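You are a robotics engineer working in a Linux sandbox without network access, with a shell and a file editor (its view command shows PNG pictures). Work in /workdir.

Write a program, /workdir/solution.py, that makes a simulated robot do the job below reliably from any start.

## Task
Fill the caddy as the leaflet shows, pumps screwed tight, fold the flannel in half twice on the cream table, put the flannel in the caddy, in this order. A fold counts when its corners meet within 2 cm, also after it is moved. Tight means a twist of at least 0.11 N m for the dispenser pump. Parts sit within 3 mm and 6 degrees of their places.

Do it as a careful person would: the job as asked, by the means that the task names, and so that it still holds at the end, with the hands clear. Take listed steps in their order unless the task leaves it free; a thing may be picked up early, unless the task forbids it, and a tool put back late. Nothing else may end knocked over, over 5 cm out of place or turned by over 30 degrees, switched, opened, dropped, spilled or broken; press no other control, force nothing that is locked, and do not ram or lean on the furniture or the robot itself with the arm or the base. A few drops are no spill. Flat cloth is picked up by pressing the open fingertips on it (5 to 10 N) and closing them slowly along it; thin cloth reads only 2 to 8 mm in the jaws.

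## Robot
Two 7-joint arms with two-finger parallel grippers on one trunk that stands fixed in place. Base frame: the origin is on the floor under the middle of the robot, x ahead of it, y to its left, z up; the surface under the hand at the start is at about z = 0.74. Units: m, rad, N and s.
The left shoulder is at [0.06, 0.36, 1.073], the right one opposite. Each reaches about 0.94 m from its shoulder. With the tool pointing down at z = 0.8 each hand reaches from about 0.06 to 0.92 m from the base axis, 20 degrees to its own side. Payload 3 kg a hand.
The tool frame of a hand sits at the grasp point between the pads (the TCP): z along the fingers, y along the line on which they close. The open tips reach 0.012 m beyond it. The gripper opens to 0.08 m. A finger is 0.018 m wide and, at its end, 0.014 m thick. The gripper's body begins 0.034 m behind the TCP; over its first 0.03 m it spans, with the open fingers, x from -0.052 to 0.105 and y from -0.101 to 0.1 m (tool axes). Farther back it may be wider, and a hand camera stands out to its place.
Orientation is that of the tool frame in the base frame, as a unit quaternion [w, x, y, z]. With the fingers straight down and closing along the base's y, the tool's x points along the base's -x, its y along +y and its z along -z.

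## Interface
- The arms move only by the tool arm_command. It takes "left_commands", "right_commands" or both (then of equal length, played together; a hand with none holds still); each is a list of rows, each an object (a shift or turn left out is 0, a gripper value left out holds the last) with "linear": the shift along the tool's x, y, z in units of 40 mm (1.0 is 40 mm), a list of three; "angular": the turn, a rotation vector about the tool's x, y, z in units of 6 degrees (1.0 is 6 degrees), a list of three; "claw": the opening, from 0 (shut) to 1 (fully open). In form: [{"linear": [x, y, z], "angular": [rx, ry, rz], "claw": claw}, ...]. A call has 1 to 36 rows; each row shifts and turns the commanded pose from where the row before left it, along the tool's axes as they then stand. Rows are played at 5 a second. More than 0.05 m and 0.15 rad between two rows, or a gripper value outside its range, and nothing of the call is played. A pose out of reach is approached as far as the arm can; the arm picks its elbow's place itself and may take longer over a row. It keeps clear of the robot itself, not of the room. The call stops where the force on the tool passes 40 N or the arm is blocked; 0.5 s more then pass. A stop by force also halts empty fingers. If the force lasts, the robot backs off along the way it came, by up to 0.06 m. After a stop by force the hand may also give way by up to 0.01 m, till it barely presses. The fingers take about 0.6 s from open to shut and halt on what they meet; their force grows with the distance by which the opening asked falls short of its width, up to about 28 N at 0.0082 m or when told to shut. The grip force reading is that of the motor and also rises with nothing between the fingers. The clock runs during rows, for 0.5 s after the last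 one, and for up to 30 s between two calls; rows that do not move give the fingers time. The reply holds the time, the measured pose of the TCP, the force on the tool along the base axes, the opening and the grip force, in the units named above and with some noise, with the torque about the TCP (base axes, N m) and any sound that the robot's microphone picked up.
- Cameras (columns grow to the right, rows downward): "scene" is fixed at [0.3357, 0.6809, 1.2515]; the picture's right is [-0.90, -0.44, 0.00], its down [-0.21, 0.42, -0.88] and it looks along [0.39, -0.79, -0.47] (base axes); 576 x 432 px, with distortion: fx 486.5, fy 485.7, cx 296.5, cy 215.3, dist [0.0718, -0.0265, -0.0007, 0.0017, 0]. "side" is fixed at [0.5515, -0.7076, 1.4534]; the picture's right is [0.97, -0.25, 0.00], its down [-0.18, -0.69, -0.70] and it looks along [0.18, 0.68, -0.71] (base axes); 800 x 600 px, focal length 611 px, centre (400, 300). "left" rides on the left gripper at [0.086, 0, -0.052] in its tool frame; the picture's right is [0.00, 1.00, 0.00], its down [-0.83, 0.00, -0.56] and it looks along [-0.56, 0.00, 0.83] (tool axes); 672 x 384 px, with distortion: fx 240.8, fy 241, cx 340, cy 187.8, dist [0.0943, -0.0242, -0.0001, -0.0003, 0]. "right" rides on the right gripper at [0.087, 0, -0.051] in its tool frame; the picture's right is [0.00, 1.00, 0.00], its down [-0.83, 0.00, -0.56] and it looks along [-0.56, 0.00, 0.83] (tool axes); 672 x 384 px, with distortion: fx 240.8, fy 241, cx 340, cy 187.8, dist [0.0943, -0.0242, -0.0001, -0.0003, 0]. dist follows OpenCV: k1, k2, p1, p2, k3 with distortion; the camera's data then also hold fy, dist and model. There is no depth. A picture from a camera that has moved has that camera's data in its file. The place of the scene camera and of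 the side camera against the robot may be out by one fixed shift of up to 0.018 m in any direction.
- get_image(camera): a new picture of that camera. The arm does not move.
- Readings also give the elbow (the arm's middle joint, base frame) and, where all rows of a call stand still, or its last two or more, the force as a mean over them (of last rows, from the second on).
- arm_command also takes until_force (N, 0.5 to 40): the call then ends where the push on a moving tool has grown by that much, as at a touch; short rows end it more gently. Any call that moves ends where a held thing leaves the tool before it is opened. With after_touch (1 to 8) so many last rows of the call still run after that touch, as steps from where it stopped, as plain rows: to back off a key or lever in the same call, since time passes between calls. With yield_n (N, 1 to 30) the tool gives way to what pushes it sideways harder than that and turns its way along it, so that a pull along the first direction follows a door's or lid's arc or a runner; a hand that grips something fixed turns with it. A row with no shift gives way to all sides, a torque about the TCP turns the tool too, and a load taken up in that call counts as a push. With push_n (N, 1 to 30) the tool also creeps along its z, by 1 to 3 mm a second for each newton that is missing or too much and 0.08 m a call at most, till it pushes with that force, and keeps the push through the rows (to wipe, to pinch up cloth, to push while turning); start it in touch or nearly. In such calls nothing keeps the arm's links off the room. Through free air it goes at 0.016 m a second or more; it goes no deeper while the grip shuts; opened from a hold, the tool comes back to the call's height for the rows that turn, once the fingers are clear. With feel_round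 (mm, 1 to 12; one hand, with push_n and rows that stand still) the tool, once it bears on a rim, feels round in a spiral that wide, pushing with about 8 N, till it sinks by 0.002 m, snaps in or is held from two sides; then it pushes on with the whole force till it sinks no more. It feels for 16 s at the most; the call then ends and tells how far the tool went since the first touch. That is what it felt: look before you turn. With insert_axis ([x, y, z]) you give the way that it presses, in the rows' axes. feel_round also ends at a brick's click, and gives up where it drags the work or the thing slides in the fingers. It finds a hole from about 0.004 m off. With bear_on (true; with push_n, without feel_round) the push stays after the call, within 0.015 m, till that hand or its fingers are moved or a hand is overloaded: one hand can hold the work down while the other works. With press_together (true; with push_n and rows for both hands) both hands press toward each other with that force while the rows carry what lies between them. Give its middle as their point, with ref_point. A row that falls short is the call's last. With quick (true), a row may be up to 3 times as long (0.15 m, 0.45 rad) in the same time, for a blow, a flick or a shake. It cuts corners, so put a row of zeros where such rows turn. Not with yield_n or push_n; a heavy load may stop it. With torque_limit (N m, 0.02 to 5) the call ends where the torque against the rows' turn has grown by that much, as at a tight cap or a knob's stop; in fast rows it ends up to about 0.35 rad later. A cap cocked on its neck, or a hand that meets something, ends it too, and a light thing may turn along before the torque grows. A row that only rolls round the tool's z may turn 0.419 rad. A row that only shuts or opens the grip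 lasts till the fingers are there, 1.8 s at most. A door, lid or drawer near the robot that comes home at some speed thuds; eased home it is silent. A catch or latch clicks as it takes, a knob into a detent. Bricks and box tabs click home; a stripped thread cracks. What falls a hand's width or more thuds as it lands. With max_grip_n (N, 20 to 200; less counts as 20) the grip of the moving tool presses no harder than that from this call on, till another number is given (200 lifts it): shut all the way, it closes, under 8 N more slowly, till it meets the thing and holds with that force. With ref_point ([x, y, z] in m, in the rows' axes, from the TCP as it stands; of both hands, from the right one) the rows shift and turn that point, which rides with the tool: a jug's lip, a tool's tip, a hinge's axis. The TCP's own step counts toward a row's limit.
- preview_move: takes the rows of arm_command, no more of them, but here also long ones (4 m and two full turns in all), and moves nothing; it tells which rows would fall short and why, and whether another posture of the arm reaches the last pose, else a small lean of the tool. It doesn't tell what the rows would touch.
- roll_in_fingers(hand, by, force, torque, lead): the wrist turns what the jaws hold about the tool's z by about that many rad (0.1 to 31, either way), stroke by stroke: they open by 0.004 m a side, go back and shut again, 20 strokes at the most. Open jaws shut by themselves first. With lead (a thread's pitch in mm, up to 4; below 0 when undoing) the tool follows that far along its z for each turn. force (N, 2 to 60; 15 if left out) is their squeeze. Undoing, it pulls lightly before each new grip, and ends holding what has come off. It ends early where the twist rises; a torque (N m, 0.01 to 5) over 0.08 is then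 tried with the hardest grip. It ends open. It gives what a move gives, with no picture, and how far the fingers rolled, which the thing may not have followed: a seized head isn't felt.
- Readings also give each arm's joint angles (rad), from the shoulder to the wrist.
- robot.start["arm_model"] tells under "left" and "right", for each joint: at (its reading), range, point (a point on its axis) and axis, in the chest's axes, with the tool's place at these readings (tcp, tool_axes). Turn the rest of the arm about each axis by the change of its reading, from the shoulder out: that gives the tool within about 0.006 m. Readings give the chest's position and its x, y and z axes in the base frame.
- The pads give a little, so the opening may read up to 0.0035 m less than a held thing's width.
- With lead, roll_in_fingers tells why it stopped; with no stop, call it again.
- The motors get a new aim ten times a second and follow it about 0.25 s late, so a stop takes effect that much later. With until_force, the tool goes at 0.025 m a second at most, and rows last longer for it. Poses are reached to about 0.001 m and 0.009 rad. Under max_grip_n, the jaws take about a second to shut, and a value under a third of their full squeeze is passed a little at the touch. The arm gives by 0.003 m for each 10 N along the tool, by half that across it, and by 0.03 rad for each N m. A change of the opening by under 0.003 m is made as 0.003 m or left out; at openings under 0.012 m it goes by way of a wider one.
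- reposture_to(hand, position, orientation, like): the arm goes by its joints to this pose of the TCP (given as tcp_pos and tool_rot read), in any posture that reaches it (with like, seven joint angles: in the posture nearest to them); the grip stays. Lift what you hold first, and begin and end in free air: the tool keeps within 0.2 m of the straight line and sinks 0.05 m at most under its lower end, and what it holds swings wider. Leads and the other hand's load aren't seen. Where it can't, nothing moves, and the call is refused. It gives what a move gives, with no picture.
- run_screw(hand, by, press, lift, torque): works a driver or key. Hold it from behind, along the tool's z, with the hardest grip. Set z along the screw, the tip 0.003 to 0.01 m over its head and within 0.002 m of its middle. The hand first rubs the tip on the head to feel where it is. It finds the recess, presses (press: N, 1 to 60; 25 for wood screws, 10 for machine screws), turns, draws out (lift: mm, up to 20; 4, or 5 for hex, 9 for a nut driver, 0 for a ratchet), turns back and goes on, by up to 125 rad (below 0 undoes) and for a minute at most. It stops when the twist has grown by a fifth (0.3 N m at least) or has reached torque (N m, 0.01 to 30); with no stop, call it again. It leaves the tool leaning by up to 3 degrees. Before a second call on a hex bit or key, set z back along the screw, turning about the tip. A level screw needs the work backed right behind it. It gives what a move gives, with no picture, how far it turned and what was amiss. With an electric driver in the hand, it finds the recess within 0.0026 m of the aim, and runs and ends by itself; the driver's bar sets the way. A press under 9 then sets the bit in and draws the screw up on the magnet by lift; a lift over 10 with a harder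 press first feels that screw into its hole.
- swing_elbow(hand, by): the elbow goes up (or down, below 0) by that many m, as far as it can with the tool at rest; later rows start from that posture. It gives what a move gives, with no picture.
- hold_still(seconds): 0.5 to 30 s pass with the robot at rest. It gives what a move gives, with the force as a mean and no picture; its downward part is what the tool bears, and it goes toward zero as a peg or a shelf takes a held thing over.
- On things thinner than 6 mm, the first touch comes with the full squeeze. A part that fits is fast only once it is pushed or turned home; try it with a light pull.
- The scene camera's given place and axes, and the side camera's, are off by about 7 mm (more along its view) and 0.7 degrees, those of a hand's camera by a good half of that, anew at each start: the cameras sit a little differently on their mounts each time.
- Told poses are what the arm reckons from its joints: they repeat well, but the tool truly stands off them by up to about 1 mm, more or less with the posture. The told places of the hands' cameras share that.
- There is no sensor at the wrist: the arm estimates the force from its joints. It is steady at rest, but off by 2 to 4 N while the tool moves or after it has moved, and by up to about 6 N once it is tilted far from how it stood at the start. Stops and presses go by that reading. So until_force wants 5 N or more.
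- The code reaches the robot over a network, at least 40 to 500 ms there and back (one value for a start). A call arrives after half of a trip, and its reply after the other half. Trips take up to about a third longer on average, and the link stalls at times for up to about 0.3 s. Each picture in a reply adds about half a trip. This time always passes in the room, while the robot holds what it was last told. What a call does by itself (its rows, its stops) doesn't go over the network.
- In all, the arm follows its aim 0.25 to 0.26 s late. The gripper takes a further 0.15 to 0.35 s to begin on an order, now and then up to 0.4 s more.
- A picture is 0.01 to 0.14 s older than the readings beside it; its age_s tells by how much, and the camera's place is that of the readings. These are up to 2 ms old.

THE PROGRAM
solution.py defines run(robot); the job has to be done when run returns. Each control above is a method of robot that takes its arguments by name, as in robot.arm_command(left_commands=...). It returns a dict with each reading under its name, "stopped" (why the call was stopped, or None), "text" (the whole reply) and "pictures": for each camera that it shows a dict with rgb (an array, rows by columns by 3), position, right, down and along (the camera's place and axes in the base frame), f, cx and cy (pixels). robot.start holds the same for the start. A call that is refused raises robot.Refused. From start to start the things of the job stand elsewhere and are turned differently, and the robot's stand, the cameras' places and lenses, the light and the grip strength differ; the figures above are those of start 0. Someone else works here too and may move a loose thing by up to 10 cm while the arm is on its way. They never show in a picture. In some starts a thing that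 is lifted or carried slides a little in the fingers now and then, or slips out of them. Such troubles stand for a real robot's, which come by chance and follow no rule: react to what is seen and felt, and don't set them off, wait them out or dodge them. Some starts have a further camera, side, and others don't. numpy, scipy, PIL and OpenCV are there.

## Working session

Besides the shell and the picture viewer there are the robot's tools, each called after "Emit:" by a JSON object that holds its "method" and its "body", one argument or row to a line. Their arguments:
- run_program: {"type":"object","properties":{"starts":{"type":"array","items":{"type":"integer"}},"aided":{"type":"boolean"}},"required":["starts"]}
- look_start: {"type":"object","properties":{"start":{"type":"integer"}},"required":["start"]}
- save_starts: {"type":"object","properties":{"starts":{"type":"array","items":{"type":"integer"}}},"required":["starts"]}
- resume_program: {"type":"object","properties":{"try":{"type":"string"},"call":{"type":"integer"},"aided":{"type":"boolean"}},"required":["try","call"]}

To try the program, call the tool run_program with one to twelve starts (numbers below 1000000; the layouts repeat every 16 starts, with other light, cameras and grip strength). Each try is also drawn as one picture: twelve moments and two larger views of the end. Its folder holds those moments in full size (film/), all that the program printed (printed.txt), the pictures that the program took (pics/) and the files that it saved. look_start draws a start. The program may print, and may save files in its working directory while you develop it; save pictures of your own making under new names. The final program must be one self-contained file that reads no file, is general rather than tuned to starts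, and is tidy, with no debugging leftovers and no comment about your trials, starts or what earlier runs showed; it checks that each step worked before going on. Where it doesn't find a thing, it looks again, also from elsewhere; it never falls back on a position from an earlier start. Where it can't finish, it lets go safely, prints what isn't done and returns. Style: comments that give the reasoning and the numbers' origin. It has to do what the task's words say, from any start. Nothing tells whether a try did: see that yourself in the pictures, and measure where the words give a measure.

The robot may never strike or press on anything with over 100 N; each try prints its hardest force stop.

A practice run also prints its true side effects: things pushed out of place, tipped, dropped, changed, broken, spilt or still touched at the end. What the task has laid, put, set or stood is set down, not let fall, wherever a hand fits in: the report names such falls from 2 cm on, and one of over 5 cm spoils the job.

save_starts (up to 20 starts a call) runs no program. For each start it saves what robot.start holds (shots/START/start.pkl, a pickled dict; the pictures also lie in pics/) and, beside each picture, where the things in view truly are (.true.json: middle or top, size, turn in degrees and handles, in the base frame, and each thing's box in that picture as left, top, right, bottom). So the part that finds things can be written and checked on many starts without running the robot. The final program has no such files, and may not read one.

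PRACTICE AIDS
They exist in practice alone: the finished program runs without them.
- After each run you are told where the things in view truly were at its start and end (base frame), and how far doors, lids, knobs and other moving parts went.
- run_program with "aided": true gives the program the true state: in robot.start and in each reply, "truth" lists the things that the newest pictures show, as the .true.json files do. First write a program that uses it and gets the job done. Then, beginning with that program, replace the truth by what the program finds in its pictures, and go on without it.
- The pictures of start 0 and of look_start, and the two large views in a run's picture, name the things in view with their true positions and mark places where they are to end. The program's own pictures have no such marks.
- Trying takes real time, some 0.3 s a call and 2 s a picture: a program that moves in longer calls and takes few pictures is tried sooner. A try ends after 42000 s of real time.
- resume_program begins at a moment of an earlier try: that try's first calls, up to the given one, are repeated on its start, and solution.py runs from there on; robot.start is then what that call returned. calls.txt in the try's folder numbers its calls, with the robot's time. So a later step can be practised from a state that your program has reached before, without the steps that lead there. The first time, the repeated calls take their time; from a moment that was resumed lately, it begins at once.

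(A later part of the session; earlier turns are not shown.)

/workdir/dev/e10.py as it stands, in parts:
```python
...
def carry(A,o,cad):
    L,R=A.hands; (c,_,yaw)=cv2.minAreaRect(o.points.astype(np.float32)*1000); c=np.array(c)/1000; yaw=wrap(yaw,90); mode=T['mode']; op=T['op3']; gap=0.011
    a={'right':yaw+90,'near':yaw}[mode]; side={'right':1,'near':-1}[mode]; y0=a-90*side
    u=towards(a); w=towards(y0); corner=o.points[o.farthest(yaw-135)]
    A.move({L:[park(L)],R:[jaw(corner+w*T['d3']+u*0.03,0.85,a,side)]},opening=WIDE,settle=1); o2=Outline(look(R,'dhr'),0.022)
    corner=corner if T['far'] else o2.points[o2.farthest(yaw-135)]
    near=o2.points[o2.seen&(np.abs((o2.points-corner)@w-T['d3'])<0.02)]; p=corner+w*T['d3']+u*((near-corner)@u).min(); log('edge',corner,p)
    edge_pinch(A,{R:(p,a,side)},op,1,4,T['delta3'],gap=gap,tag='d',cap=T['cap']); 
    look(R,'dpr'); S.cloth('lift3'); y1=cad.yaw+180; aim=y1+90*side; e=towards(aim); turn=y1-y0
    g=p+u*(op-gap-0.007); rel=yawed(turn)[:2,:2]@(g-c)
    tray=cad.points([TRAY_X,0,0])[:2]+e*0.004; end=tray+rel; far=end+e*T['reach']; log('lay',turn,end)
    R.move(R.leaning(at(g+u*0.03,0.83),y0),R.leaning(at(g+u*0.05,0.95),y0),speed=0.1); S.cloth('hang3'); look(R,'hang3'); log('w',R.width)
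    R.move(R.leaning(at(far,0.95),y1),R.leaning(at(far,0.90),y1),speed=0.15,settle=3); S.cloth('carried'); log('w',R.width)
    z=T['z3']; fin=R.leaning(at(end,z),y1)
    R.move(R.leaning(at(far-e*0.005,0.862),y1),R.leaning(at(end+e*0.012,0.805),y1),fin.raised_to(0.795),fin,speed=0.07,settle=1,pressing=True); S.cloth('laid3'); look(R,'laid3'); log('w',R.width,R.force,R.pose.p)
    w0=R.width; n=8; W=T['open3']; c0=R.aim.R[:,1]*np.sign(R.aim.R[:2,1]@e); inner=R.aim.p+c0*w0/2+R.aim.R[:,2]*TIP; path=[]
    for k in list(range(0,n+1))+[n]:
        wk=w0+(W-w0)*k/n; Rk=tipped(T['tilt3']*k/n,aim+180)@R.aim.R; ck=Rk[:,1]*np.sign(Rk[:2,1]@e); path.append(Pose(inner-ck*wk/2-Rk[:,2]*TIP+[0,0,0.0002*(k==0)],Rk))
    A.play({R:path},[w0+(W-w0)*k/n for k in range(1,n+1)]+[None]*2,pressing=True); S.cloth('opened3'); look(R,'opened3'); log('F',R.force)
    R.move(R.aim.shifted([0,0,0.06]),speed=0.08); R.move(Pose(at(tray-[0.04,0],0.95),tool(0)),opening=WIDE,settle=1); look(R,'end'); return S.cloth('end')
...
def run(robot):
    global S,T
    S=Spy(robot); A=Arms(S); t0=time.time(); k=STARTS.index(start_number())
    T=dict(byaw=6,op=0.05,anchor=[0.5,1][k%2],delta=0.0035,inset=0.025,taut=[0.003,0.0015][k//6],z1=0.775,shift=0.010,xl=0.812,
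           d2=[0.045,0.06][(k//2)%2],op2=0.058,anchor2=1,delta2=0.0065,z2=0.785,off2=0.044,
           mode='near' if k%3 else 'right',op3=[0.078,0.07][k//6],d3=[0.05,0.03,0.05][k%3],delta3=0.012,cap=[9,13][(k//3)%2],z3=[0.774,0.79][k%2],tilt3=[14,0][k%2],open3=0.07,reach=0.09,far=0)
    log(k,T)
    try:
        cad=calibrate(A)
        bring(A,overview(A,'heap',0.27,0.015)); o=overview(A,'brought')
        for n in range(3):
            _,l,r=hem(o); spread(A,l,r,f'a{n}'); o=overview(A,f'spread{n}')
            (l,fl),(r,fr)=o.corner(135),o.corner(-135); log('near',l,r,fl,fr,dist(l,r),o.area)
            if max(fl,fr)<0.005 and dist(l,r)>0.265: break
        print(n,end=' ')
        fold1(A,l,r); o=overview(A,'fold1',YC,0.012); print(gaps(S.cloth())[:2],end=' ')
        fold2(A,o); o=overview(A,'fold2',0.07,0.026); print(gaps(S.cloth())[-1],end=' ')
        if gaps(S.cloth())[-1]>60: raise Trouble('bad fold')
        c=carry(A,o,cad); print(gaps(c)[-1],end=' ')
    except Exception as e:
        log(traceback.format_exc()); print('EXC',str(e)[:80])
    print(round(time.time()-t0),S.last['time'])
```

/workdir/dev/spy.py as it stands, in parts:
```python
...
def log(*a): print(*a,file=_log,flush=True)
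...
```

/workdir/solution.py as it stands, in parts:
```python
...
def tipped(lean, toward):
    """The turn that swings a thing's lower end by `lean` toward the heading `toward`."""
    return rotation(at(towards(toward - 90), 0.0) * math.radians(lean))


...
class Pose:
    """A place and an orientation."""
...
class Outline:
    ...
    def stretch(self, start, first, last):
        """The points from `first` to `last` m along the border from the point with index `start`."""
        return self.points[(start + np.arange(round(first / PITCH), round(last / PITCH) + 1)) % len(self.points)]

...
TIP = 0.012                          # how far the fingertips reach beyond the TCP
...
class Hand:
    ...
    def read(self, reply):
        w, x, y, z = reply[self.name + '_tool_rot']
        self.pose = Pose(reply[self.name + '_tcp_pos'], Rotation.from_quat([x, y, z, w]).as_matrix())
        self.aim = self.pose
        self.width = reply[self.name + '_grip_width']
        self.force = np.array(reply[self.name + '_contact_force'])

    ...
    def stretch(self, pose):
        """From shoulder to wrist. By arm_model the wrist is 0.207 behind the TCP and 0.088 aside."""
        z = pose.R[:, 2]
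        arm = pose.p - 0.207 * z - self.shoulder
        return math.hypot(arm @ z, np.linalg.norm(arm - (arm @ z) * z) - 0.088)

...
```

```bash
cd /workdir; cat dev/spy.py dev/fake.py dev/tab.py dev/tops.py dev/off.py
```

```text
# ---- dev harness: logs calls, saves pictures, keeps truth
import pickle, time, traceback
_log=open('log.txt','w')
np.set_printoptions(precision=4,suppress=True,linewidth=200)
def log(*a): print(*a,file=_log,flush=True)
class Spy:
    def __init__(s,robot):
        s.r=robot; s.start=robot.start; s.Refused=robot.Refused; s.last=dict(robot.start); s.truth=robot.start.get('truth'); s.n=0; s.tag=None; s.k=0; s.calls=open('rows.txt','w')
    def __getattr__(s,name):
        f=getattr(s.r,name)
        def g(**kw):
            s.k+=1
            try: rep=f(**kw)
            except s.Refused as e: log('REFUSED',name,str(e)[:200]); raise
            s.last.update({k:v for k,v in rep.items() if k!='pictures'})
            if rep.get('truth'): s.truth=rep['truth']
            if name=='get_image':
                cam=kw['camera']; d=dict(rep['pictures'][cam]); d['readings']={k:v for k,v in s.last.items() if k not in('text','arm_model')}; d['cam']=cam
                d['rgb']=np.asarray(d['rgb']).astype(np.uint8); s.n+=1
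                tag=s.tag or '%03d'%s.n; s.tag=None
                pickle.dump(d,open(f'shot_{tag}.pkl','wb')); log(f'#{s.k} shot',tag,cam)
            elif name!='preview_move':
                l=s.last; ex=[x for x in rep['text'].split('\n') if x and not x.startswith(('left_','right_','chest','time','truth','stops so far')) and 'joints allow' not in x]
                hs=[h for h in('left','right') if h+'_commands' in kw or kw.get('hand')==h]
                print(f"#{s.k} t={l['time']:.1f} {name[:4]}",*[f"{h[0]}{len(kw.get(h+'_commands',[]))} p={l[h+'_tcp_pos']} F={l[h+'_contact_force']} w={l[h+'_grip_width']} g={l[h+'_gripper_force']} j={l[h+'_joint angles']}" for h in hs],' '.join(ex)[:300],file=s.calls,flush=True)
                if ex: log(f"#{s.k} t={l['time']:.1f}",' '.join(ex)[:170])
            return rep
        return g
    def things(s):
        t=s.truth or []
        return t['things'] if isinstance(t,dict) and 'things' in t else t
    def thing(s,name): return [t for t in s.things() if t['name']==name and 'centre' in t]
    def cloth(s,tag=''):
        t=s.thing('flannel')
        if t:
            if tag: log(tag,'cloth',t[0]['own_corners'],'open',t[0]['lies_open'],'top',t[0]['top_z'],f"#{s.k} t={s.last['time']}")
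            return np.array(t[0]['own_corners'])
def start_number():
    import os
    try: return int(os.getcwd().split('start')[-1].split('_')[0])
    except ValueError: return 0
# dry run of solution.py against a kinematic stub; pictures are replayed by tag from earlier runs
import sys,pickle,json,os,numpy as np
from scipy.spatial.transform import Rotation as Ro
k=int(sys.argv[1]) if len(sys.argv)>1 else 0
os.makedirs(f'/tmp/fake_start{k}',exist_ok=True); os.chdir(f'/tmp/fake_start{k}')
MAP={}
class F:
    class Refused(Exception): pass
    def __init__(s):
        s.start=pickle.load(open(f'/workdir/shots/{k%16}/start.pkl','rb')); t=json.load(open(f'/workdir/shots/{k%16}/pics/000_scene.true.json')); s.start['truth']=t
        s.s={a:b for a,b in s.start.items() if a!='pictures'}; s.s['text']=''
    def arm_command(s,**kw):
        for h in('left','right'):
            rows=kw.get(h+'_commands')
            if not rows: continue
            assert len(rows)<=36
            q=s.s[h+'_tool_rot']; R=Ro.from_quat(list(q[1:])+[q[0]]).as_matrix(); p=np.array(s.s[h+'_tcp_pos'])
            for r in rows:
                l=np.array(r.get('linear',[0,0,0]))*.04; a=np.radians(np.array(r.get('angular',[0,0,0]))*6); assert np.linalg.norm(l)<=.05 and np.linalg.norm(a)<=.15
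                p=p+R@l; R=R@Ro.from_rotvec(a).as_matrix()
                if 'claw' in r: s.s[h+'_grip_width']=max(r['claw']*.08,.004)
                hand=[x for x in g['S'].A.hands if x.name==h][0] if hasattr(g['S'].__dict__.get('A'),'hands') else None
            q=Ro.from_matrix(R).as_quat(); s.s[h+'_tool_rot']=[q[3],*q[:3]]; s.s[h+'_tcp_pos']=p.round(4).tolist(); n=len(rows)
            sh=np.array([0.06,0.36 if h=='left' else -0.36,1.073]); z=R[:,2]; arm=p-0.207*z-sh; st=np.hypot(arm@z,np.linalg.norm(arm-(arm@z)*z)-0.088)
            if st>0.70: print('FAR',h,p.round(3),round(st,3))
        s.s['time']+=n*.2+.8
        return dict(s.s)
    def get_image(s,camera):
        tag=g['S'].tag; f='/workdir/runs/'+MAP.get(tag,f'{os.environ.get("SRC","008_start8")}/shot_{tag}')+'.pkl'
        return {'pictures':{camera:pickle.load(open(f,'rb')) if os.path.exists(f) else s.start['pictures'][camera]},'text':''}
g={}; exec(compile(open('/workdir/solution.py').read(),'solution.py','exec'),g)
g['Shot'].finger_mask=lambda s:np.zeros(s.size,bool)
g['run'](F())
import sys,glob,re,numpy as np
run,keys,tags=sys.argv[1],sys.argv[2].split(','),sys.argv[3].split(',')
for d in sorted(glob.glob(f'runs/{run}_start*'),key=lambda d:int(d.split('start')[1])):
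    L=open(d+'/log.txt').read(); T=eval(L.split('\n')[0].split(' ',1)[1]); out=[d.split('start')[1].rjust(3),' '.join(str(round(T[k],4) if isinstance(T[k],float) else T[k]) for k in keys if k in T).ljust(8)]
    for t in tags:
        m=re.findall(r'^'+t+r' cloth (\[\[.*\]\])',L,re.M)
        if not m: out.append('-'); continue
        c=np.array(eval(m[-1]))*1000; f=lambda v:'%3d,%3d'%(v[0],v[1])
        if t in('fold1','opened','placed','near'): out.append(f'{t}: B-A {f(c[1]-c[0])} C-D {f(c[2]-c[3])} A {f(c[0])} D {f(c[3])}')
        else: out.append(f'{t}: '+'|'.join(f(c[i]-c[3]) for i in (0,1,2))+' z%d'%(c[0][2]-740))
    print(*out)
import sys,glob,os,pickle,re,cv2,numpy as np
sys.path.insert(0,'dev')
from cam import *
from mont import mont
# tops.py run tags(comma) cols width [starts]
run,tags,cols,w=sys.argv[1],sys.argv[2].split(','),int(sys.argv[3]),int(sys.argv[4])
dirs=sorted(glob.glob(f'runs/{run}_start*'),key=lambda d:int(d.split('start')[1]))
if len(sys.argv)>5: dirs=[d for d in dirs if d.split('start')[1] in sys.argv[5].split(',')]
C=eval(os.environ.get('C','(0.73,0.13)')); H=float(os.environ.get('H',0.22))
ims=[];lab=[]
for d in dirs:
    L=open(d+'/log.txt').read()
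    for t in tags:
        f=f'{d}/shot_{t}.pkl'; res=2*H/w
        if not os.path.exists(f): ims.append(np.zeros((w,w,3),np.uint8)); lab.append(''); continue
        im=ortho(pickle.load(open(f,'rb')),C,-90,0.745,H,H,res)
        m=re.search(r'^'+t+r' cloth (\[\[.*\]\])',L,re.M)
        if m:
            for n,c in zip('ABCD',eval(m.group(1))):
                u=int((-(c[1]-C[1])+H)/res); v=int((H-(c[0]-C[0]))/res); cv2.circle(im,(u,v),2,(255,0,0),-1); cv2.putText(im,n,(u+2,v),0,0.4,(255,0,0),1)
        ims.append(im); lab.append(d.split('start')[1]+' '+t)
cv2.imwrite('v/a.png',mont(ims,cols,w,lab))
import sys,glob,pickle,os,time; sys.path.insert(0,'/workdir/dev')
for f in sorted(glob.glob('/workdir/src/[0-9]*.py')): exec(compile(open(f).read(),f,'exec'))
from mont import mont
np.set_printoptions(precision=2,suppress=True,linewidth=200)
def load(f,mount=np.zeros(6)):
    d=pickle.load(open(f,'rb')); r=d['readings']; h=d['cam']; q=r[h+'_tool_rot']
    s=Shot(d,Pose(r[h+'_tcp_pos'],Rotation.from_quat(list(q[1:])+[q[0]]).as_matrix()),r[h+'_grip_width'],mount); s.raw=d; return s
def runs(n): return sorted(glob.glob(f'/workdir/runs/{n}_start*'),key=lambda d:int(d.split('start')[1]))
def bgr(s): return s.rgb[:,:,::-1].astype(np.uint8).copy()
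COL={'wood':(0,128,255),'pink':(180,105,255),'purple':(160,0,128),'blue':(255,0,0),'green':(0,200,0),'black':(0,0,0),'cream':(255,255,255)}
def seg(s):
    im=np.full(s.size+(3,),128,np.uint8)
    for k,c in COL.items(): im[s.mask(k)]=c
    im[s.fingers]=bgr(s)[s.fingers]; return im
def save(ims,cols,w,labels=None): cv2.imwrite('/workdir/v/a.png',mont(ims,cols,w,labels))
MOUNTS=pickle.load(open('/workdir/dev/mounts.pkl','rb')) if os.path.exists('/workdir/dev/mounts.pkl') else {}
def cload(f):
    k=int(f.split('_start')[1].split('/')[0]); s=load(f)
    if k in MOUNTS: s.remount(MOUNTS[k][s.raw['cam']])
    return s
def draw(s,fits,scale=3,crop=None,pad=25):
    im=cv2.resize(bgr(s),None,fx=scale,fy=scale,interpolation=cv2.INTER_CUBIC); U=[]
    for body,pose in fits:
        loc,n,ch=edge_points(s,body,pose,np.zeros(s.size,bool)); uv=s.project(pose.points(loc)); U.append(s.project(pose.points(body.corners)))
        for u in uv: cv2.circle(im,tuple(np.round(((u+0.5)*scale-0.5)*4).astype(int)),4,(0,0,255),-1,cv2.LINE_AA,2)
    if crop:
        U=np.vstack(U); c=(U.min(0)+U.max(0))/2; r=np.ptp(U,axis=0).max()/2+pad; r=min(r,190); c=np.clip(c,r,np.array(s.size[::-1])-r)
        im=im[int((c[1]-r)*scale):int((c[1]+r)*scale),int((c[0]-r)*scale):int((c[0]+r)*scale)]
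    return im
```

```bash
cd /workdir; python3 - <<'E'
s=open('dev/e10.py').read()
old="""    for k in list(range(0,n+1))+[n]:
        wk=w0+(W-w0)*k/n; Rk=tipped(T['tilt3']*k/n,aim+180)@R.aim.R; ck=Rk[:,1]*np.sign(Rk[:2,1]@e); path.append(Pose(inner-ck*wk/2-Rk[:,2]*TIP+[0,0,0.0002*(k==0)],Rk))
"""
new="""    for tilt in range(T['tilt3'],-1,-2):
        path=[]
        for k in list(range(0,n+1))+[n]:
            wk=w0+(W-w0)*k/n; Rk=tipped(tilt*k/n,aim+180)@R.aim.R; ck=Rk[:,1]*np.sign(Rk[:2,1]@e); path.append(Pose(inner-ck*wk/2-Rk[:,2]*TIP+[0,0,0.0002*(k==0)],Rk))
        if R.stretch(path[-1])<0.697: break
    log('tilt',tilt)
"""
assert old in s
open('dev/e10.py','w').write(s.replace(old,new))
E
cat src/[0-5]*.py dev/spy.py dev/e10.py > solution.py; for k in 0 5 32; do SRC=010_start$k python3 dev/fake.py $k; done
```

```text
0 [48, 90] 246 EXC bad fold
2 117.40000000000002
0 [48, 89] 246 EXC bad fold
2 116.8
0 [48, 90] 246 EXC bad fold
2 117.4
```

```bash
cd /workdir; sed -i 's/>60: raise Trouble/>600: raise Trouble/' solution.py; for k in 0 5 32; do SRC=010_start$k python3 dev/fake.py $k; grep tilt /tmp/fake_start$k/log.txt | cut -c1-20; done; cat src/[0-5]*.py dev/spy.py dev/e10.py > solution.py
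```

```text
0 [48, 90] 246 246 2 147.60000000000002
0 {'byaw': 6, 'op': 
tilt 14
0 [48, 89] 246 246 2 146.80000000000004
2 {'byaw': 6, 'op': 
tilt 10
0 [48, 90] 246 246 2 147.40000000000003
6 {'byaw': 6, 'op': 
tilt 14
```

Emit:
{"method": "run_program", "body": {
  "starts": [0,4,5,16,20,21,32,36,37,48,52,53],
  "aided": true
}}

```text
start 0: the program ran to its end; ended at 160 s after 106 calls; force stops 0; side effects: none; picture: runs/011_start0/film.png
truly, at the start (base frame, m): caddy middle [0.823, -0.261, 0.755], turned -95.0 degrees; hand wash bottle middle [0.597, -0.214, 0.789], turned -89.0 degrees; hand lotion bottle middle [0.65, -0.313, 0.789], turned -86.0 degrees; soap bar middle [0.634, -0.119, 0.771], turned -3.0 degrees; dispenser pump middle [0.641, -0.386, 0.805], turned -90.0 degrees; dispenser pump middle [0.641, -0.446, 0.805], turned -90.0 degrees; flannel middle [0.765, 0.273, 0.761], its own corners [[0.864, 0.297, 0.744], [0.808, 0.173, 0.743], [0.818, 0.22, 0.769], [0.692, 0.39, 0.743]], 31% lying open; cream table top [0.915, -0.02, 0.74], turned -90.0 degrees; caddy top [0.82, -0.292, 0.746], turned -95.0 degrees; pump holder middle [0.648, -0.416, 0.777], turned -90.0 degrees
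truly, at the end (base frame, m): caddy middle [0.823, -0.261, 0.755], turned -95.0 degrees; hand wash bottle middle [0.597, -0.214, 0.789], turned -89.0 degrees; hand lotion bottle middle [0.65, -0.313, 0.789], turned -86.0 degrees; soap bar middle [0.634, -0.119, 0.771], turned -3.0 degrees; dispenser pump middle [0.641, -0.386, 0.805], turned -90.0 degrees; dispenser pump middle [0.641, -0.446, 0.805], turned -90.0 degrees; flannel middle [0.817, -0.294, 0.758], its own corners [[0.87, -0.361, 0.769], [0.889, -0.355, 0.759], [0.891, -0.35, 0.753], [0.881, -0.358, 0.749]], 28% lying open; cream table top [0.915, -0.02, 0.74], turned -90.0 degrees; caddy top [0.82, -0.292, 0.746], turned -95.0 degrees; pump holder middle [0.648, -0.416, 0.777], turned -90.0 degrees; leaflet middle [1.134, -0.043, 0.873], turned -88.0 degrees
0 [11, 14] 17 24 1423 159.6

start 4: the program ran to its end; ended at 155 s after 106 calls; force stops 0; side effects: none; picture: runs/011_start4/film.png
truly, at the start (base frame, m): caddy middle [0.851, -0.329, 0.755], turned -92.0 degrees; hand wash bottle middle [0.633, -0.181, 0.789], turned -79.0 degrees; hand lotion bottle middle [0.636, -0.295, 0.789], turned -102.0 degrees; soap bar middle [0.705, -0.157, 0.771], turned 8.0 degrees; dispenser pump middle [0.639, -0.427, 0.805], turned -108.0 degrees; dispenser pump middle [0.62, -0.484, 0.805], turned -108.0 degrees; flannel middle [0.765, 0.273, 0.761], its own corners [[0.864, 0.296, 0.744], [0.808, 0.173, 0.743], [0.818, 0.22, 0.769], [0.692, 0.39, 0.743]], 31% lying open; cream table top [0.915, -0.02, 0.74], turned -90.0 degrees; caddy top [0.85, -0.36, 0.746], turned -92.0 degrees; pump holder middle [0.636, -0.457, 0.777], turned -108.0 degrees
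truly, at the end (base frame, m): caddy middle [0.851, -0.329, 0.755], turned -92.0 degrees; hand wash bottle middle [0.633, -0.181, 0.789], turned -79.0 degrees; hand lotion bottle middle [0.636, -0.295, 0.789], turned -102.0 degrees; soap bar middle [0.705, -0.157, 0.771], turned 8.0 degrees; dispenser pump middle [0.639, -0.427, 0.805], turned -108.0 degrees; dispenser pump middle [0.62, -0.484, 0.805], turned -108.0 degrees; flannel middle [0.857, -0.372, 0.758], its own corners [[0.785, -0.416, 0.77], [0.782, -0.431, 0.761], [0.78, -0.43, 0.753], [0.782, -0.418, 0.749]], 27% lying open; cream table top [0.915, -0.02, 0.74], turned -90.0 degrees; caddy top [0.85, -0.36, 0.746], turned -92.0 degrees; pump holder middle [0.636, -0.457, 0.777], turned -108.0 degrees; leaflet middle [1.074, -0.16, 0.873], turned -90.0 degrees
0 [14, 15] 15 15 1301 155.2

start 5: the program ran to its end; ended at 186 s after 106 calls; force stops 0; side effects: none; picture: runs/011_start5/film.png
truly, at the start (base frame, m): caddy middle [0.816, -0.211, 0.755], turned -87.0 degrees; hand wash bottle middle [0.613, -0.192, 0.789], turned -92.0 degrees; hand lotion bottle middle [0.647, -0.305, 0.789], turned -75.0 degrees; soap bar middle [0.597, -0.13, 0.771], turned 3.0 degrees; dispenser pump middle [0.677, -0.401, 0.805], turned -122.0 degrees; dispenser pump middle [0.645, -0.451, 0.805], turned -122.0 degrees; flannel middle [0.765, 0.273, 0.761], its own corners [[0.864, 0.296, 0.744], [0.808, 0.173, 0.743], [0.818, 0.22, 0.769], [0.692, 0.39, 0.743]], 31% lying open; cream table top [0.915, -0.02, 0.74], turned -90.0 degrees; caddy top [0.818, -0.242, 0.746], turned -87.0 degrees; pump holder middle [0.667, -0.43, 0.777], turned -122.0 degrees
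truly, at the end (base frame, m): caddy middle [0.816, -0.211, 0.755], turned -87.0 degrees; hand wash bottle middle [0.613, -0.192, 0.789], turned -92.0 degrees; hand lotion bottle middle [0.647, -0.305, 0.789], turned -75.0 degrees; soap bar middle [0.597, -0.13, 0.771], turned 3.0 degrees; dispenser pump middle [0.677, -0.401, 0.805], turned -122.0 degrees; dispenser pump middle [0.645, -0.451, 0.805], turned -122.0 degrees; flannel middle [0.815, -0.245, 0.758], its own corners [[0.759, -0.304, 0.77], [0.755, -0.318, 0.759], [0.756, -0.313, 0.754], [0.753, -0.309, 0.749]], 27% lying open; cream table top [0.915, -0.02, 0.74], turned -90.0 degrees; caddy top [0.818, -0.242, 0.746], turned -87.0 degrees; pump holder middle [0.667, -0.43, 0.777], turned -122.0 degrees; leaflet middle [1.112, -0.256, 0.873], turned -93.0 degrees
0 [7, 8] 16 15 1558 185.6

start 16: the program ran to its end; ended at 196 s after 107 calls; force stops 0; side effects: none; picture: runs/011_start16/film.png
truly, at the start (base frame, m): caddy middle [0.823, -0.261, 0.755], turned -95.0 degrees; hand wash bottle middle [0.597, -0.214, 0.789], turned -89.0 degrees; hand lotion bottle middle [0.65, -0.313, 0.789], turned -86.0 degrees; soap bar middle [0.634, -0.119, 0.771], turned -3.0 degrees; dispenser pump middle [0.64, -0.386, 0.805], turned -90.0 degrees; dispenser pump middle [0.641, -0.446, 0.805], turned -90.0 degrees; flannel middle [0.765, 0.273, 0.761], its own corners [[0.864, 0.296, 0.744], [0.808, 0.173, 0.743], [0.818, 0.22, 0.769], [0.692, 0.39, 0.743]], 31% lying open; cream table top [0.915, -0.02, 0.74], turned -90.0 degrees; caddy top [0.82, -0.292, 0.746], turned -95.0 degrees; pump holder middle [0.648, -0.416, 0.777], turned -90.0 degrees
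truly, at the end (base frame, m): caddy middle [0.823, -0.261, 0.755], turned -95.0 degrees; hand wash bottle middle [0.597, -0.214, 0.789], turned -89.0 degrees; hand lotion bottle middle [0.65, -0.313, 0.789], turned -86.0 degrees; soap bar middle [0.634, -0.119, 0.771], turned -3.0 degrees; dispenser pump middle [0.64, -0.386, 0.805], turned -90.0 degrees; dispenser pump middle [0.641, -0.446, 0.805], turned -90.0 degrees; flannel middle [0.824, -0.295, 0.758], its own corners [[0.88, -0.36, 0.768], [0.898, -0.352, 0.76], [0.9, -0.352, 0.752], [0.885, -0.362, 0.749]], 27% lying open; cream table top [0.915, -0.02, 0.74], turned -90.0 degrees; caddy top [0.82, -0.292, 0.746], turned -95.0 degrees; pump holder middle [0.648, -0.416, 0.777], turned -90.0 degrees; leaflet middle [1.134, -0.044, 0.873], turned -88.0 degrees
0 [11, 12] 15 22 1511 194.8

start 20: the program ran to its end; ended at 188 s after 106 calls; force stops 0; side effects: none; picture: runs/011_start20/film.png
truly, at the start (base frame, m): caddy middle [0.851, -0.329, 0.755], turned -92.0 degrees; hand wash bottle middle [0.633, -0.181, 0.789], turned -79.0 degrees; hand lotion bottle middle [0.636, -0.295, 0.789], turned -102.0 degrees; soap bar middle [0.705, -0.157, 0.771], turned 8.0 degrees; dispenser pump middle [0.639, -0.427, 0.805], turned -108.0 degrees; dispenser pump middle [0.62, -0.484, 0.805], turned -108.0 degrees; flannel middle [0.765, 0.273, 0.761], its own corners [[0.864, 0.296, 0.744], [0.808, 0.173, 0.743], [0.818, 0.22, 0.769], [0.692, 0.39, 0.743]], 31% lying open; cream table top [0.915, -0.02, 0.74], turned -90.0 degrees; caddy top [0.85, -0.36, 0.746], turned -92.0 degrees; pump holder middle [0.636, -0.457, 0.777], turned -108.0 degrees
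truly, at the end (base frame, m): caddy middle [0.851, -0.329, 0.755], turned -92.0 degrees; hand wash bottle middle [0.633, -0.181, 0.789], turned -79.0 degrees; hand lotion bottle middle [0.636, -0.295, 0.789], turned -102.0 degrees; soap bar middle [0.705, -0.157, 0.771], turned 8.0 degrees; dispenser pump middle [0.639, -0.427, 0.805], turned -108.0 degrees; dispenser pump middle [0.62, -0.484, 0.805], turned -108.0 degrees; flannel middle [0.859, -0.368, 0.76], its own corners [[0.787, -0.414, 0.785], [0.795, -0.432, 0.777], [0.792, -0.43, 0.768], [0.815, -0.417, 0.749]], 27% lying open; cream table top [0.915, -0.02, 0.74], turned -90.0 degrees; caddy top [0.85, -0.36, 0.746], turned -92.0 degrees; pump holder middle [0.636, -0.457, 0.777], turned -108.0 degrees; leaflet middle [1.074, -0.16, 0.873], turned -90.0 degrees
0 [12, 14] 16 28 1583 187.5

start 21: the program ran to its end; ended at 169 s after 106 calls; force stops 0; side effects: none; picture: runs/011_start21/film.png
truly, at the start (base frame, m): caddy middle [0.816, -0.211, 0.755], turned -87.0 degrees; hand wash bottle middle [0.613, -0.192, 0.789], turned -92.0 degrees; hand lotion bottle middle [0.647, -0.305, 0.789], turned -75.0 degrees; soap bar middle [0.597, -0.13, 0.771], turned 3.0 degrees; dispenser pump middle [0.677, -0.401, 0.805], turned -122.0 degrees; dispenser pump middle [0.645, -0.451, 0.805], turned -122.0 degrees; flannel middle [0.765, 0.273, 0.761], its own corners [[0.864, 0.296, 0.744], [0.808, 0.173, 0.743], [0.818, 0.22, 0.769], [0.692, 0.39, 0.743]], 31% lying open; cream table top [0.915, -0.02, 0.74], turned -90.0 degrees; caddy top [0.818, -0.242, 0.746], turned -87.0 degrees; pump holder middle [0.667, -0.43, 0.777], turned -122.0 degrees
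truly, at the end (base frame, m): caddy middle [0.816, -0.211, 0.755], turned -87.0 degrees; hand wash bottle middle [0.613, -0.192, 0.789], turned -92.0 degrees; hand lotion bottle middle [0.647, -0.305, 0.789], turned -75.0 degrees; soap bar middle [0.597, -0.13, 0.771], turned 3.0 degrees; dispenser pump middle [0.677, -0.401, 0.805], turned -122.0 degrees; dispenser pump middle [0.645, -0.451, 0.805], turned -122.0 degrees; flannel middle [0.811, -0.247, 0.758], its own corners [[0.74, -0.297, 0.767], [0.74, -0.313, 0.757], [0.75, -0.317, 0.753], [0.746, -0.307, 0.749]], 28% lying open; cream table top [0.915, -0.02, 0.74], turned -90.0 degrees; caddy top [0.818, -0.242, 0.746], turned -87.0 degrees; pump holder middle [0.667, -0.43, 0.777], turned -122.0 degrees; leaflet middle [1.112, -0.256, 0.873], turned -93.0 degrees
0 [10, 12] 16 22 1369 168.2

start 32: the program ran to its end; ended at 191 s after 107 calls; force stops 0; side effects: none; picture: runs/011_start32/film.png
truly, at the start (base frame, m): caddy middle [0.823, -0.261, 0.755], turned -95.0 degrees; hand wash bottle middle [0.597, -0.214, 0.789], turned -89.0 degrees; hand lotion bottle middle [0.65, -0.313, 0.789], turned -86.0 degrees; soap bar middle [0.634, -0.119, 0.771], turned -3.0 degrees; dispenser pump middle [0.64, -0.386, 0.805], turned -90.0 degrees; dispenser pump middle [0.641, -0.446, 0.805], turned -90.0 degrees; flannel middle [0.765, 0.273, 0.761], its own corners [[0.864, 0.296, 0.744], [0.808, 0.173, 0.743], [0.818, 0.22, 0.769], [0.692, 0.39, 0.743]], 31% lying open; cream table top [0.915, -0.02, 0.74], turned -90.0 degrees; caddy top [0.82, -0.292, 0.746], turned -95.0 degrees; pump holder middle [0.648, -0.416, 0.777], turned -90.0 degrees
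truly, at the end (base frame, m): caddy middle [0.823, -0.261, 0.755], turned -95.0 degrees; hand wash bottle middle [0.597, -0.214, 0.789], turned -89.0 degrees; hand lotion bottle middle [0.65, -0.313, 0.789], turned -86.0 degrees; soap bar middle [0.634, -0.119, 0.771], turned -3.0 degrees; dispenser pump middle [0.64, -0.386, 0.805], turned -90.0 degrees; dispenser pump middle [0.641, -0.446, 0.805], turned -90.0 degrees; flannel middle [0.822, -0.289, 0.761], its own corners [[0.859, -0.365, 0.771], [0.885, -0.357, 0.757], [0.887, -0.352, 0.75], [0.875, -0.351, 0.749]], 26% lying open; cream table top [0.915, -0.02, 0.74], turned -90.0 degrees; caddy top [0.82, -0.292, 0.746], turned -95.0 degrees; pump holder middle [0.648, -0.416, 0.777], turned -90.0 degrees; leaflet middle [1.134, -0.044, 0.873], turned -88.0 degrees
0 [12, 14] 16 31 1560 190.6

start 36: the program ran to its end; ended at 172 s after 106 calls; force stops 0; side effects: none; picture: runs/011_start36/film.png
truly, at the start (base frame, m): caddy middle [0.851, -0.329, 0.755], turned -92.0 degrees; hand wash bottle middle [0.633, -0.181, 0.789], turned -79.0 degrees; hand lotion bottle middle [0.636, -0.295, 0.789], turned -102.0 degrees; soap bar middle [0.705, -0.157, 0.771], turned 8.0 degrees; dispenser pump middle [0.639, -0.427, 0.805], turned -108.0 degrees; dispenser pump middle [0.62, -0.484, 0.805], turned -108.0 degrees; flannel middle [0.765, 0.273, 0.761], its own corners [[0.864, 0.296, 0.744], [0.808, 0.173, 0.743], [0.818, 0.22, 0.769], [0.692, 0.39, 0.743]], 31% lying open; cream table top [0.915, -0.02, 0.74], turned -90.0 degrees; caddy top [0.85, -0.36, 0.746], turned -92.0 degrees; pump holder middle [0.636, -0.457, 0.777], turned -108.0 degrees
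truly, at the end (base frame, m): caddy middle [0.851, -0.329, 0.755], turned -92.0 degrees; hand wash bottle middle [0.633, -0.181, 0.789], turned -79.0 degrees; hand lotion bottle middle [0.636, -0.295, 0.789], turned -102.0 degrees; soap bar middle [0.705, -0.157, 0.771], turned 8.0 degrees; dispenser pump middle [0.639, -0.427, 0.805], turned -108.0 degrees; dispenser pump middle [0.62, -0.484, 0.805], turned -108.0 degrees; flannel middle [0.854, -0.37, 0.758], its own corners [[0.778, -0.408, 0.77], [0.777, -0.426, 0.763], [0.777, -0.423, 0.753], [0.773, -0.417, 0.751]], 27% lying open; cream table top [0.915, -0.02, 0.74], turned -90.0 degrees; caddy top [0.85, -0.36, 0.746], turned -92.0 degrees; pump holder middle [0.636, -0.457, 0.777], turned -108.0 degrees; leaflet middle [1.074, -0.16, 0.873], turned -90.0 degrees
0 [9, 11] 16 18 1421 171.6

start 37: the program ran to its end; ended at 164 s after 106 calls; force stops 0; side effects: none; picture: runs/011_start37/film.png
truly, at the start (base frame, m): caddy middle [0.816, -0.211, 0.755], turned -87.0 degrees; hand wash bottle middle [0.613, -0.192, 0.789], turned -92.0 degrees; hand lotion bottle middle [0.647, -0.305, 0.789], turned -75.0 degrees; soap bar middle [0.597, -0.13, 0.771], turned 3.0 degrees; dispenser pump middle [0.677, -0.401, 0.805], turned -122.0 degrees; dispenser pump middle [0.645, -0.451, 0.805], turned -122.0 degrees; flannel middle [0.765, 0.273, 0.761], its own corners [[0.864, 0.296, 0.744], [0.808, 0.173, 0.743], [0.818, 0.22, 0.769], [0.692, 0.39, 0.743]], 31% lying open; cream table top [0.915, -0.02, 0.74], turned -90.0 degrees; caddy top [0.818, -0.242, 0.746], turned -87.0 degrees; pump holder middle [0.667, -0.43, 0.777], turned -122.0 degrees
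truly, at the end (base frame, m): caddy middle [0.816, -0.211, 0.755], turned -87.0 degrees; hand wash bottle middle [0.613, -0.192, 0.789], turned -92.0 degrees; hand lotion bottle middle [0.647, -0.305, 0.789], turned -75.0 degrees; soap bar middle [0.597, -0.13, 0.771], turned 3.0 degrees; dispenser pump middle [0.677, -0.401, 0.805], turned -122.0 degrees; dispenser pump middle [0.645, -0.451, 0.805], turned -122.0 degrees; flannel middle [0.824, -0.245, 0.758], its own corners [[0.755, -0.294, 0.766], [0.752, -0.307, 0.757], [0.753, -0.308, 0.749], [0.761, -0.289, 0.749]], 27% lying open; cream table top [0.915, -0.02, 0.74], turned -90.0 degrees; caddy top [0.818, -0.242, 0.746], turned -87.0 degrees; pump holder middle [0.667, -0.43, 0.777], turned -122.0 degrees; leaflet middle [1.112, -0.256, 0.873], turned -93.0 degrees
0 [13, 13] 19 21 1395 163.5

start 48: the program ran to its end; ended at 184 s after 106 calls; force stops 0; side effects: none; picture: runs/011_start48/film.png
truly, at the start (base frame, m): caddy middle [0.823, -0.261, 0.755], turned -95.0 degrees; hand wash bottle middle [0.597, -0.214, 0.789], turned -89.0 degrees; hand lotion bottle middle [0.65, -0.313, 0.789], turned -86.0 degrees; soap bar middle [0.634, -0.119, 0.771], turned -3.0 degrees; dispenser pump middle [0.64, -0.386, 0.805], turned -90.0 degrees; dispenser pump middle [0.641, -0.446, 0.805], turned -90.0 degrees; flannel middle [0.765, 0.273, 0.761], its own corners [[0.864, 0.296, 0.744], [0.808, 0.173, 0.743], [0.818, 0.22, 0.769], [0.692, 0.39, 0.743]], 31% lying open; cream table top [0.915, -0.02, 0.74], turned -90.0 degrees; caddy top [0.82, -0.292, 0.746], turned -95.0 degrees; pump holder middle [0.648, -0.416, 0.777], turned -90.0 degrees
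truly, at the end (base frame, m): caddy middle [0.823, -0.261, 0.755], turned -95.0 degrees; hand wash bottle middle [0.597, -0.214, 0.789], turned -89.0 degrees; hand lotion bottle middle [0.65, -0.313, 0.789], turned -86.0 degrees; soap bar middle [0.634, -0.119, 0.771], turned -3.0 degrees; dispenser pump middle [0.64, -0.386, 0.805], turned -90.0 degrees; dispenser pump middle [0.641, -0.446, 0.805], turned -90.0 degrees; flannel middle [0.821, -0.293, 0.76], its own corners [[0.865, -0.374, 0.765], [0.891, -0.369, 0.766], [0.904, -0.354, 0.771], [0.733, -0.363, 0.754]], 32% lying open; cream table top [0.915, -0.02, 0.74], turned -90.0 degrees; caddy top [0.82, -0.292, 0.746], turned -95.0 degrees; pump holder middle [0.648, -0.416, 0.777], turned -90.0 degrees; leaflet middle [1.134, -0.044, 0.873], turned -88.0 degrees
0 [9, 11] 13 171 1503 183.2

start 52: the program ran to its end; ended at 154 s after 106 calls; force stops 0; side effects: none; picture: runs/011_start52/film.png
truly, at the start (base frame, m): caddy middle [0.851, -0.329, 0.755], turned -92.0 degrees; hand wash bottle middle [0.633, -0.181, 0.789], turned -79.0 degrees; hand lotion bottle middle [0.636, -0.295, 0.789], turned -102.0 degrees; soap bar middle [0.705, -0.157, 0.771], turned 8.0 degrees; dispenser pump middle [0.639, -0.427, 0.805], turned -108.0 degrees; dispenser pump middle [0.62, -0.484, 0.805], turned -108.0 degrees; flannel middle [0.765, 0.273, 0.761], its own corners [[0.864, 0.296, 0.744], [0.808, 0.173, 0.743], [0.818, 0.22, 0.769], [0.692, 0.39, 0.743]], 31% lying open; cream table top [0.915, -0.02, 0.74], turned -90.0 degrees; caddy top [0.85, -0.36, 0.746], turned -92.0 degrees; pump holder middle [0.636, -0.457, 0.777], turned -108.0 degrees
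truly, at the end (base frame, m): caddy middle [0.851, -0.329, 0.755], turned -92.0 degrees; hand wash bottle middle [0.633, -0.181, 0.789], turned -79.0 degrees; hand lotion bottle middle [0.636, -0.295, 0.789], turned -102.0 degrees; soap bar middle [0.705, -0.157, 0.771], turned 8.0 degrees; dispenser pump middle [0.639, -0.427, 0.805], turned -108.0 degrees; dispenser pump middle [0.62, -0.484, 0.805], turned -108.0 degrees; flannel middle [0.856, -0.367, 0.758], its own corners [[0.788, -0.413, 0.77], [0.783, -0.427, 0.762], [0.779, -0.424, 0.753], [0.777, -0.413, 0.749]], 27% lying open; cream table top [0.915, -0.02, 0.74], turned -90.0 degrees; caddy top [0.85, -0.36, 0.746], turned -92.0 degrees; pump holder middle [0.636, -0.457, 0.777], turned -108.0 degrees; leaflet middle [1.074, -0.16, 0.873], turned -90.0 degrees
0 [11, 14] 14 15 1306 153.5

start 53: the program ran to its end; ended at 217 s after 106 calls; force stops 0; side effects: none; picture: runs/011_start53/film.png
truly, at the start (base frame, m): caddy middle [0.816, -0.211, 0.755], turned -87.0 degrees; hand wash bottle middle [0.613, -0.192, 0.789], turned -92.0 degrees; hand lotion bottle middle [0.647, -0.305, 0.789], turned -75.0 degrees; soap bar middle [0.597, -0.13, 0.771], turned 3.0 degrees; dispenser pump middle [0.677, -0.401, 0.805], turned -122.0 degrees; dispenser pump middle [0.645, -0.451, 0.805], turned -122.0 degrees; flannel middle [0.765, 0.273, 0.761], its own corners [[0.864, 0.296, 0.744], [0.808, 0.173, 0.743], [0.818, 0.22, 0.769], [0.692, 0.39, 0.743]], 31% lying open; cream table top [0.915, -0.02, 0.74], turned -90.0 degrees; caddy top [0.818, -0.242, 0.746], turned -87.0 degrees; pump holder middle [0.667, -0.43, 0.777], turned -122.0 degrees
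truly, at the end (base frame, m): caddy middle [0.816, -0.211, 0.755], turned -87.0 degrees; hand wash bottle middle [0.613, -0.192, 0.789], turned -92.0 degrees; hand lotion bottle middle [0.647, -0.305, 0.789], turned -75.0 degrees; soap bar middle [0.597, -0.13, 0.771], turned 3.0 degrees; dispenser pump middle [0.677, -0.401, 0.805], turned -122.0 degrees; dispenser pump middle [0.645, -0.451, 0.805], turned -122.0 degrees; flannel middle [0.818, -0.243, 0.758], its own corners [[0.758, -0.303, 0.772], [0.762, -0.321, 0.758], [0.76, -0.315, 0.751], [0.754, -0.305, 0.749]], 27% lying open; cream table top [0.915, -0.02, 0.74], turned -90.0 degrees; caddy top [0.818, -0.242, 0.746], turned -87.0 degrees; pump holder middle [0.667, -0.43, 0.777], turned -122.0 degrees; leaflet middle [1.112, -0.256, 0.873], turned -93.0 degrees
0 [10, 12] 16 18 1669 215.8
```

```bash
cd /workdir; python3 dev/tab.py 011 anchor,taut fold1; python3 dev/tab.py 011 d2 opened2,fold2;  python3 dev/tab.py 011 mode,op3,d3,cap,z3 fold2,lift3,hang3,laid3,end; grep -h "^pinch 4" runs/011_start{0,4,5,16,20,21,32,36,37,48,52,53}/log.txt
```

```text
  0 0.5 0.003 fold1: B-A  -3,-11 C-D   7,-12 A 616,270 D 611, -5
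  4 1 0.003  fold1: B-A  -3,-14 C-D   7,-13 A 616,273 D 609, -3
  5 0.5 0.003 fold1: B-A  -1, -8 C-D   3, -6 A 615,271 D 609, -5
 16 1 0.003  fold1: B-A  -1,-12 C-D   5,-10 A 616,270 D 613, -7
 20 0.5 0.003 fold1: B-A   1,-14 C-D   6,-10 A 618,271 D 604, -5
 21 1 0.003  fold1: B-A  -2,-10 C-D   7,-10 A 618,269 D 611, -6
 32 0.5 0.0015 fold1: B-A  -1,-14 C-D   7,-10 A 615,272 D 608, -4
 36 1 0.0015 fold1: B-A  -2,-11 C-D   5, -8 A 615,275 D 612, -1
 37 0.5 0.0015 fold1: B-A  -2,-13 C-D   9,-10 A 618,270 D 609, -6
 48 1 0.0015 fold1: B-A  -3,-11 C-D   4, -8 A 612,274 D 607, -3
 52 0.5 0.0015 fold1: B-A  -2,-14 C-D   7, -9 A 616,274 D 610, -3
 53 1 0.0015 fold1: B-A   0,-12 C-D   8, -6 A 615,272 D 608, -5
  0 0.045    opened2:  -1,  6|  2, -7|  7,-11 z31 fold2:  -1,  4|  0,-11|  6,-12 z23
  4 0.045    opened2:   4,  0|  4,-13|  7,-13 z27 fold2:   4,  0|  4,-13|  7,-13 z27
  5 0.06     opened2:   4,  7|  8, -6|  3, -7 z33 fold2:   4,  4|  6,-12|  3, -7 z24
 16 0.06     opened2:   1,  4|  3, -9|  4,-11 z24 fold2:   1,  4|  3, -9|  4,-11 z24
 20 0.045    opened2:   2,  9| 10,  0|  6,-10 z40 fold2:   1,  2|  7,-13|  6,-10 z24
 21 0.045    opened2:   0,  4|  3,-11|  6,-11 z23 fold2:   0,  4|  3,-11|  6,-11 z23
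 32 0.06     opened2:   1,  8|  6, -6|  6, -9 z34 fold2:   1,  5|  4,-11|  6, -9 z26
 36 0.06     opened2:   1,  7|  2, -5|  5, -9 z30 fold2:   0,  6|  1, -8|  5, -9 z24
 37 0.045    opened2:  -1,  8|  4, -3|  8,-11 z33 fold2:  -2,  5|  2,-11|  8,-11 z24
 48 0.045    opened2:   1,  5|  0, -8|  3, -8 z23 fold2:   1,  5|  0, -8|  3, -8 z23
 52 0.06     opened2:   2,  5|  3, -7|  7,-10 z34 fold2:   2,  3|  2,-10|  6,-10 z25
 53 0.06     opened2:   4,  8|  8, -3|  8, -7 z35 fold2:   3,  4|  7,-11|  7, -8 z23
  0 right 0.078 0.05 9 0.774 fold2:  -1,  4|  0,-11|  6,-12 z23 lift3:  -1, 17|  8,-12|  7,  1 z74 hang3:  -1, 26|  8, -7|  7,  3 z247 laid3: -43,  9|  1,  5| -6,  8 z82 end: -11, -3|  8,  3| 10,  8 z29
  4 near 0.078 0.03 9 0.79 fold2:   4,  0|  4,-13|  7,-13 z27 lift3:  -7, -5|-12, -8| -7,-11 z66 hang3:  -1, -3| -9, -9| -5,-11 z243 laid3:  -5, -3|-11, -8| -7,-11 z82 end:   3,  2|  0,-13| -2,-12 z30
  5 near 0.078 0.05 9 0.774 fold2:   4,  4|  6,-12|  3, -7 z24 lift3:   6,  0|-15, -7| -5, -2 z75 hang3:  14, -1|-12, -7| -3, -3 z249 laid3:  13, -1|-13, -6| -4, -4 z76 end:   6,  5|  2, -9|  3, -4 z30
 16 right 0.078 0.05 13 0.79 fold2:   1,  4|  3, -9|  4,-11 z24 lift3:  -1, 15| 12,-12|  5, -1 z75 hang3:  -1, 26| 11, -7|  6,  1 z247 laid3: -34, -2|  2,  7| -3,  3 z88 end:  -5,  2| 13, 10| 15, 10 z28
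 20 near 0.078 0.03 13 0.774 fold2:   1,  2|  7,-13|  6,-10 z24 lift3:  -3, -2| -8,-12|-13,-11 z66 hang3:   8, -2|  1,-12| -6,-12 z241 laid3:   4, -2|  1,-13| -9,-12 z69 end: -28,  3|-20,-15|-23,-13 z45
 21 near 0.078 0.05 13 0.79 fold2:   0,  4|  3,-11|  6,-11 z23 lift3:  12, -4| -6,-11|  1,-14 z79 hang3:  21, -3| -1, -9|  5,-13 z253 laid3:  21, -4|  1,-10|  8,-14 z92 end:  -6, 10| -6, -6|  4,-10 z27
 32 right 0.07 0.05 9 0.774 fold2:   1,  5|  4,-11|  6, -9 z26 lift3: -10, 29|  8, -9|  7, -4 z55 hang3: -12, 38|  6, -5|  4, -1 z228 laid3: -29,-13|  8,  4|  5,  5 z56 end: -16,-14| 10, -6| 12, -1 z31
 36 near 0.07 0.03 9 0.79 fold2:   0,  6|  1, -8|  5, -9 z24 lift3:   9, -4| -2,-16|-10,-16 z67 hang3:  16, -3|  3,-15| -6,-15 z241 laid3:  15, -4|  3,-17| -5,-17 z81 end:   5,  9|  4, -9|  4, -6 z30
 37 near 0.07 0.05 9 0.774 fold2:  -2,  5|  2,-11|  8,-11 z24 lift3:   3,-10| -3,-17| -2,-13 z70 hang3:  12, -9|  4,-15|  3,-12 z246 laid3:  11, -7|  2,-13|  3,-11 z76 end:  -6, -5| -9,-18| -8,-19 z26
 48 right 0.07 0.05 13 0.79 fold2:   1,  5|  0, -8|  3, -8 z23 lift3:  -7, 52| -4,  4|  0,  9 z64 hang3:   3, 91|  8, 37| 11, 40 z229 laid3:  68, 10|126, 13|121, 14 z69 end: 132,-11|158, -6|171,  9 z25
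 52 near 0.07 0.03 13 0.774 fold2:   2,  3|  2,-10|  6,-10 z25 lift3:   4,  2|-10, -8|-12,-11 z68 hang3:  15,  3|  0, -8| -5,-11 z242 laid3:  13,  2| -2,-10| -7,-12 z69 end:  11,  0|  6,-14|  2,-11 z30
 53 near 0.07 0.05 13 0.79 fold2:   3,  4|  7,-11|  7, -8 z23 lift3:  -1, -5|-20, -9|-14, -7 z72 hang3:   9, -4|-14, -8|-12, -7 z247 laid3:   8, -3|-16, -8|-12, -7 z87 end:   4,  2|  8,-16|  6,-10 z32
pinch 4 0.078 1 0.012 F [(10.8, 0.1)] [17.0] w [0.0178] [0.0134]
pinch 4 0.078 1 0.012 F [(13.3, 0.1)] [20.3] w [0.0158] [0.015]
pinch 4 0.078 1 0.012 F [(10.7, 0.6)] [18.8] w [0.0138] [0.0135]
pinch 4 0.078 1 0.012 F [(15.1, 0.4)] [17.0] w [0.0174] [0.0132]
pinch 4 0.078 1 0.012 F [(15.9, 1.7)] [18.5] w [0.0161] [0.011]
pinch 4 0.078 1 0.012 F [(10.5, -0.3)] [16.4] w [0.0156] [0.0144]
pinch 4 0.07 1 0.012 F [(15.0, 0.4)] [21.8] w [0.0122] [0.0103]
pinch 4 0.07 1 0.012 F [(11.6, 0.4)] [18.7] w [0.0151] [0.0108]
pinch 4 0.07 1 0.012 F [(15.0, 0.6)] [20.7] w [0.013] [0.0096]
pinch 4 0.07 1 0.012 F [(12.1, 0.0)] [19.8] w [0.0125] [0.011]
pinch 4 0.07 1 0.012 F [(13.8, 0.8)] [19.1] w [0.0126] [0.0107]
pinch 4 0.07 1 0.012 F [(13.0, 0.4)] [19.8] w [0.0159] [0.0142]
```

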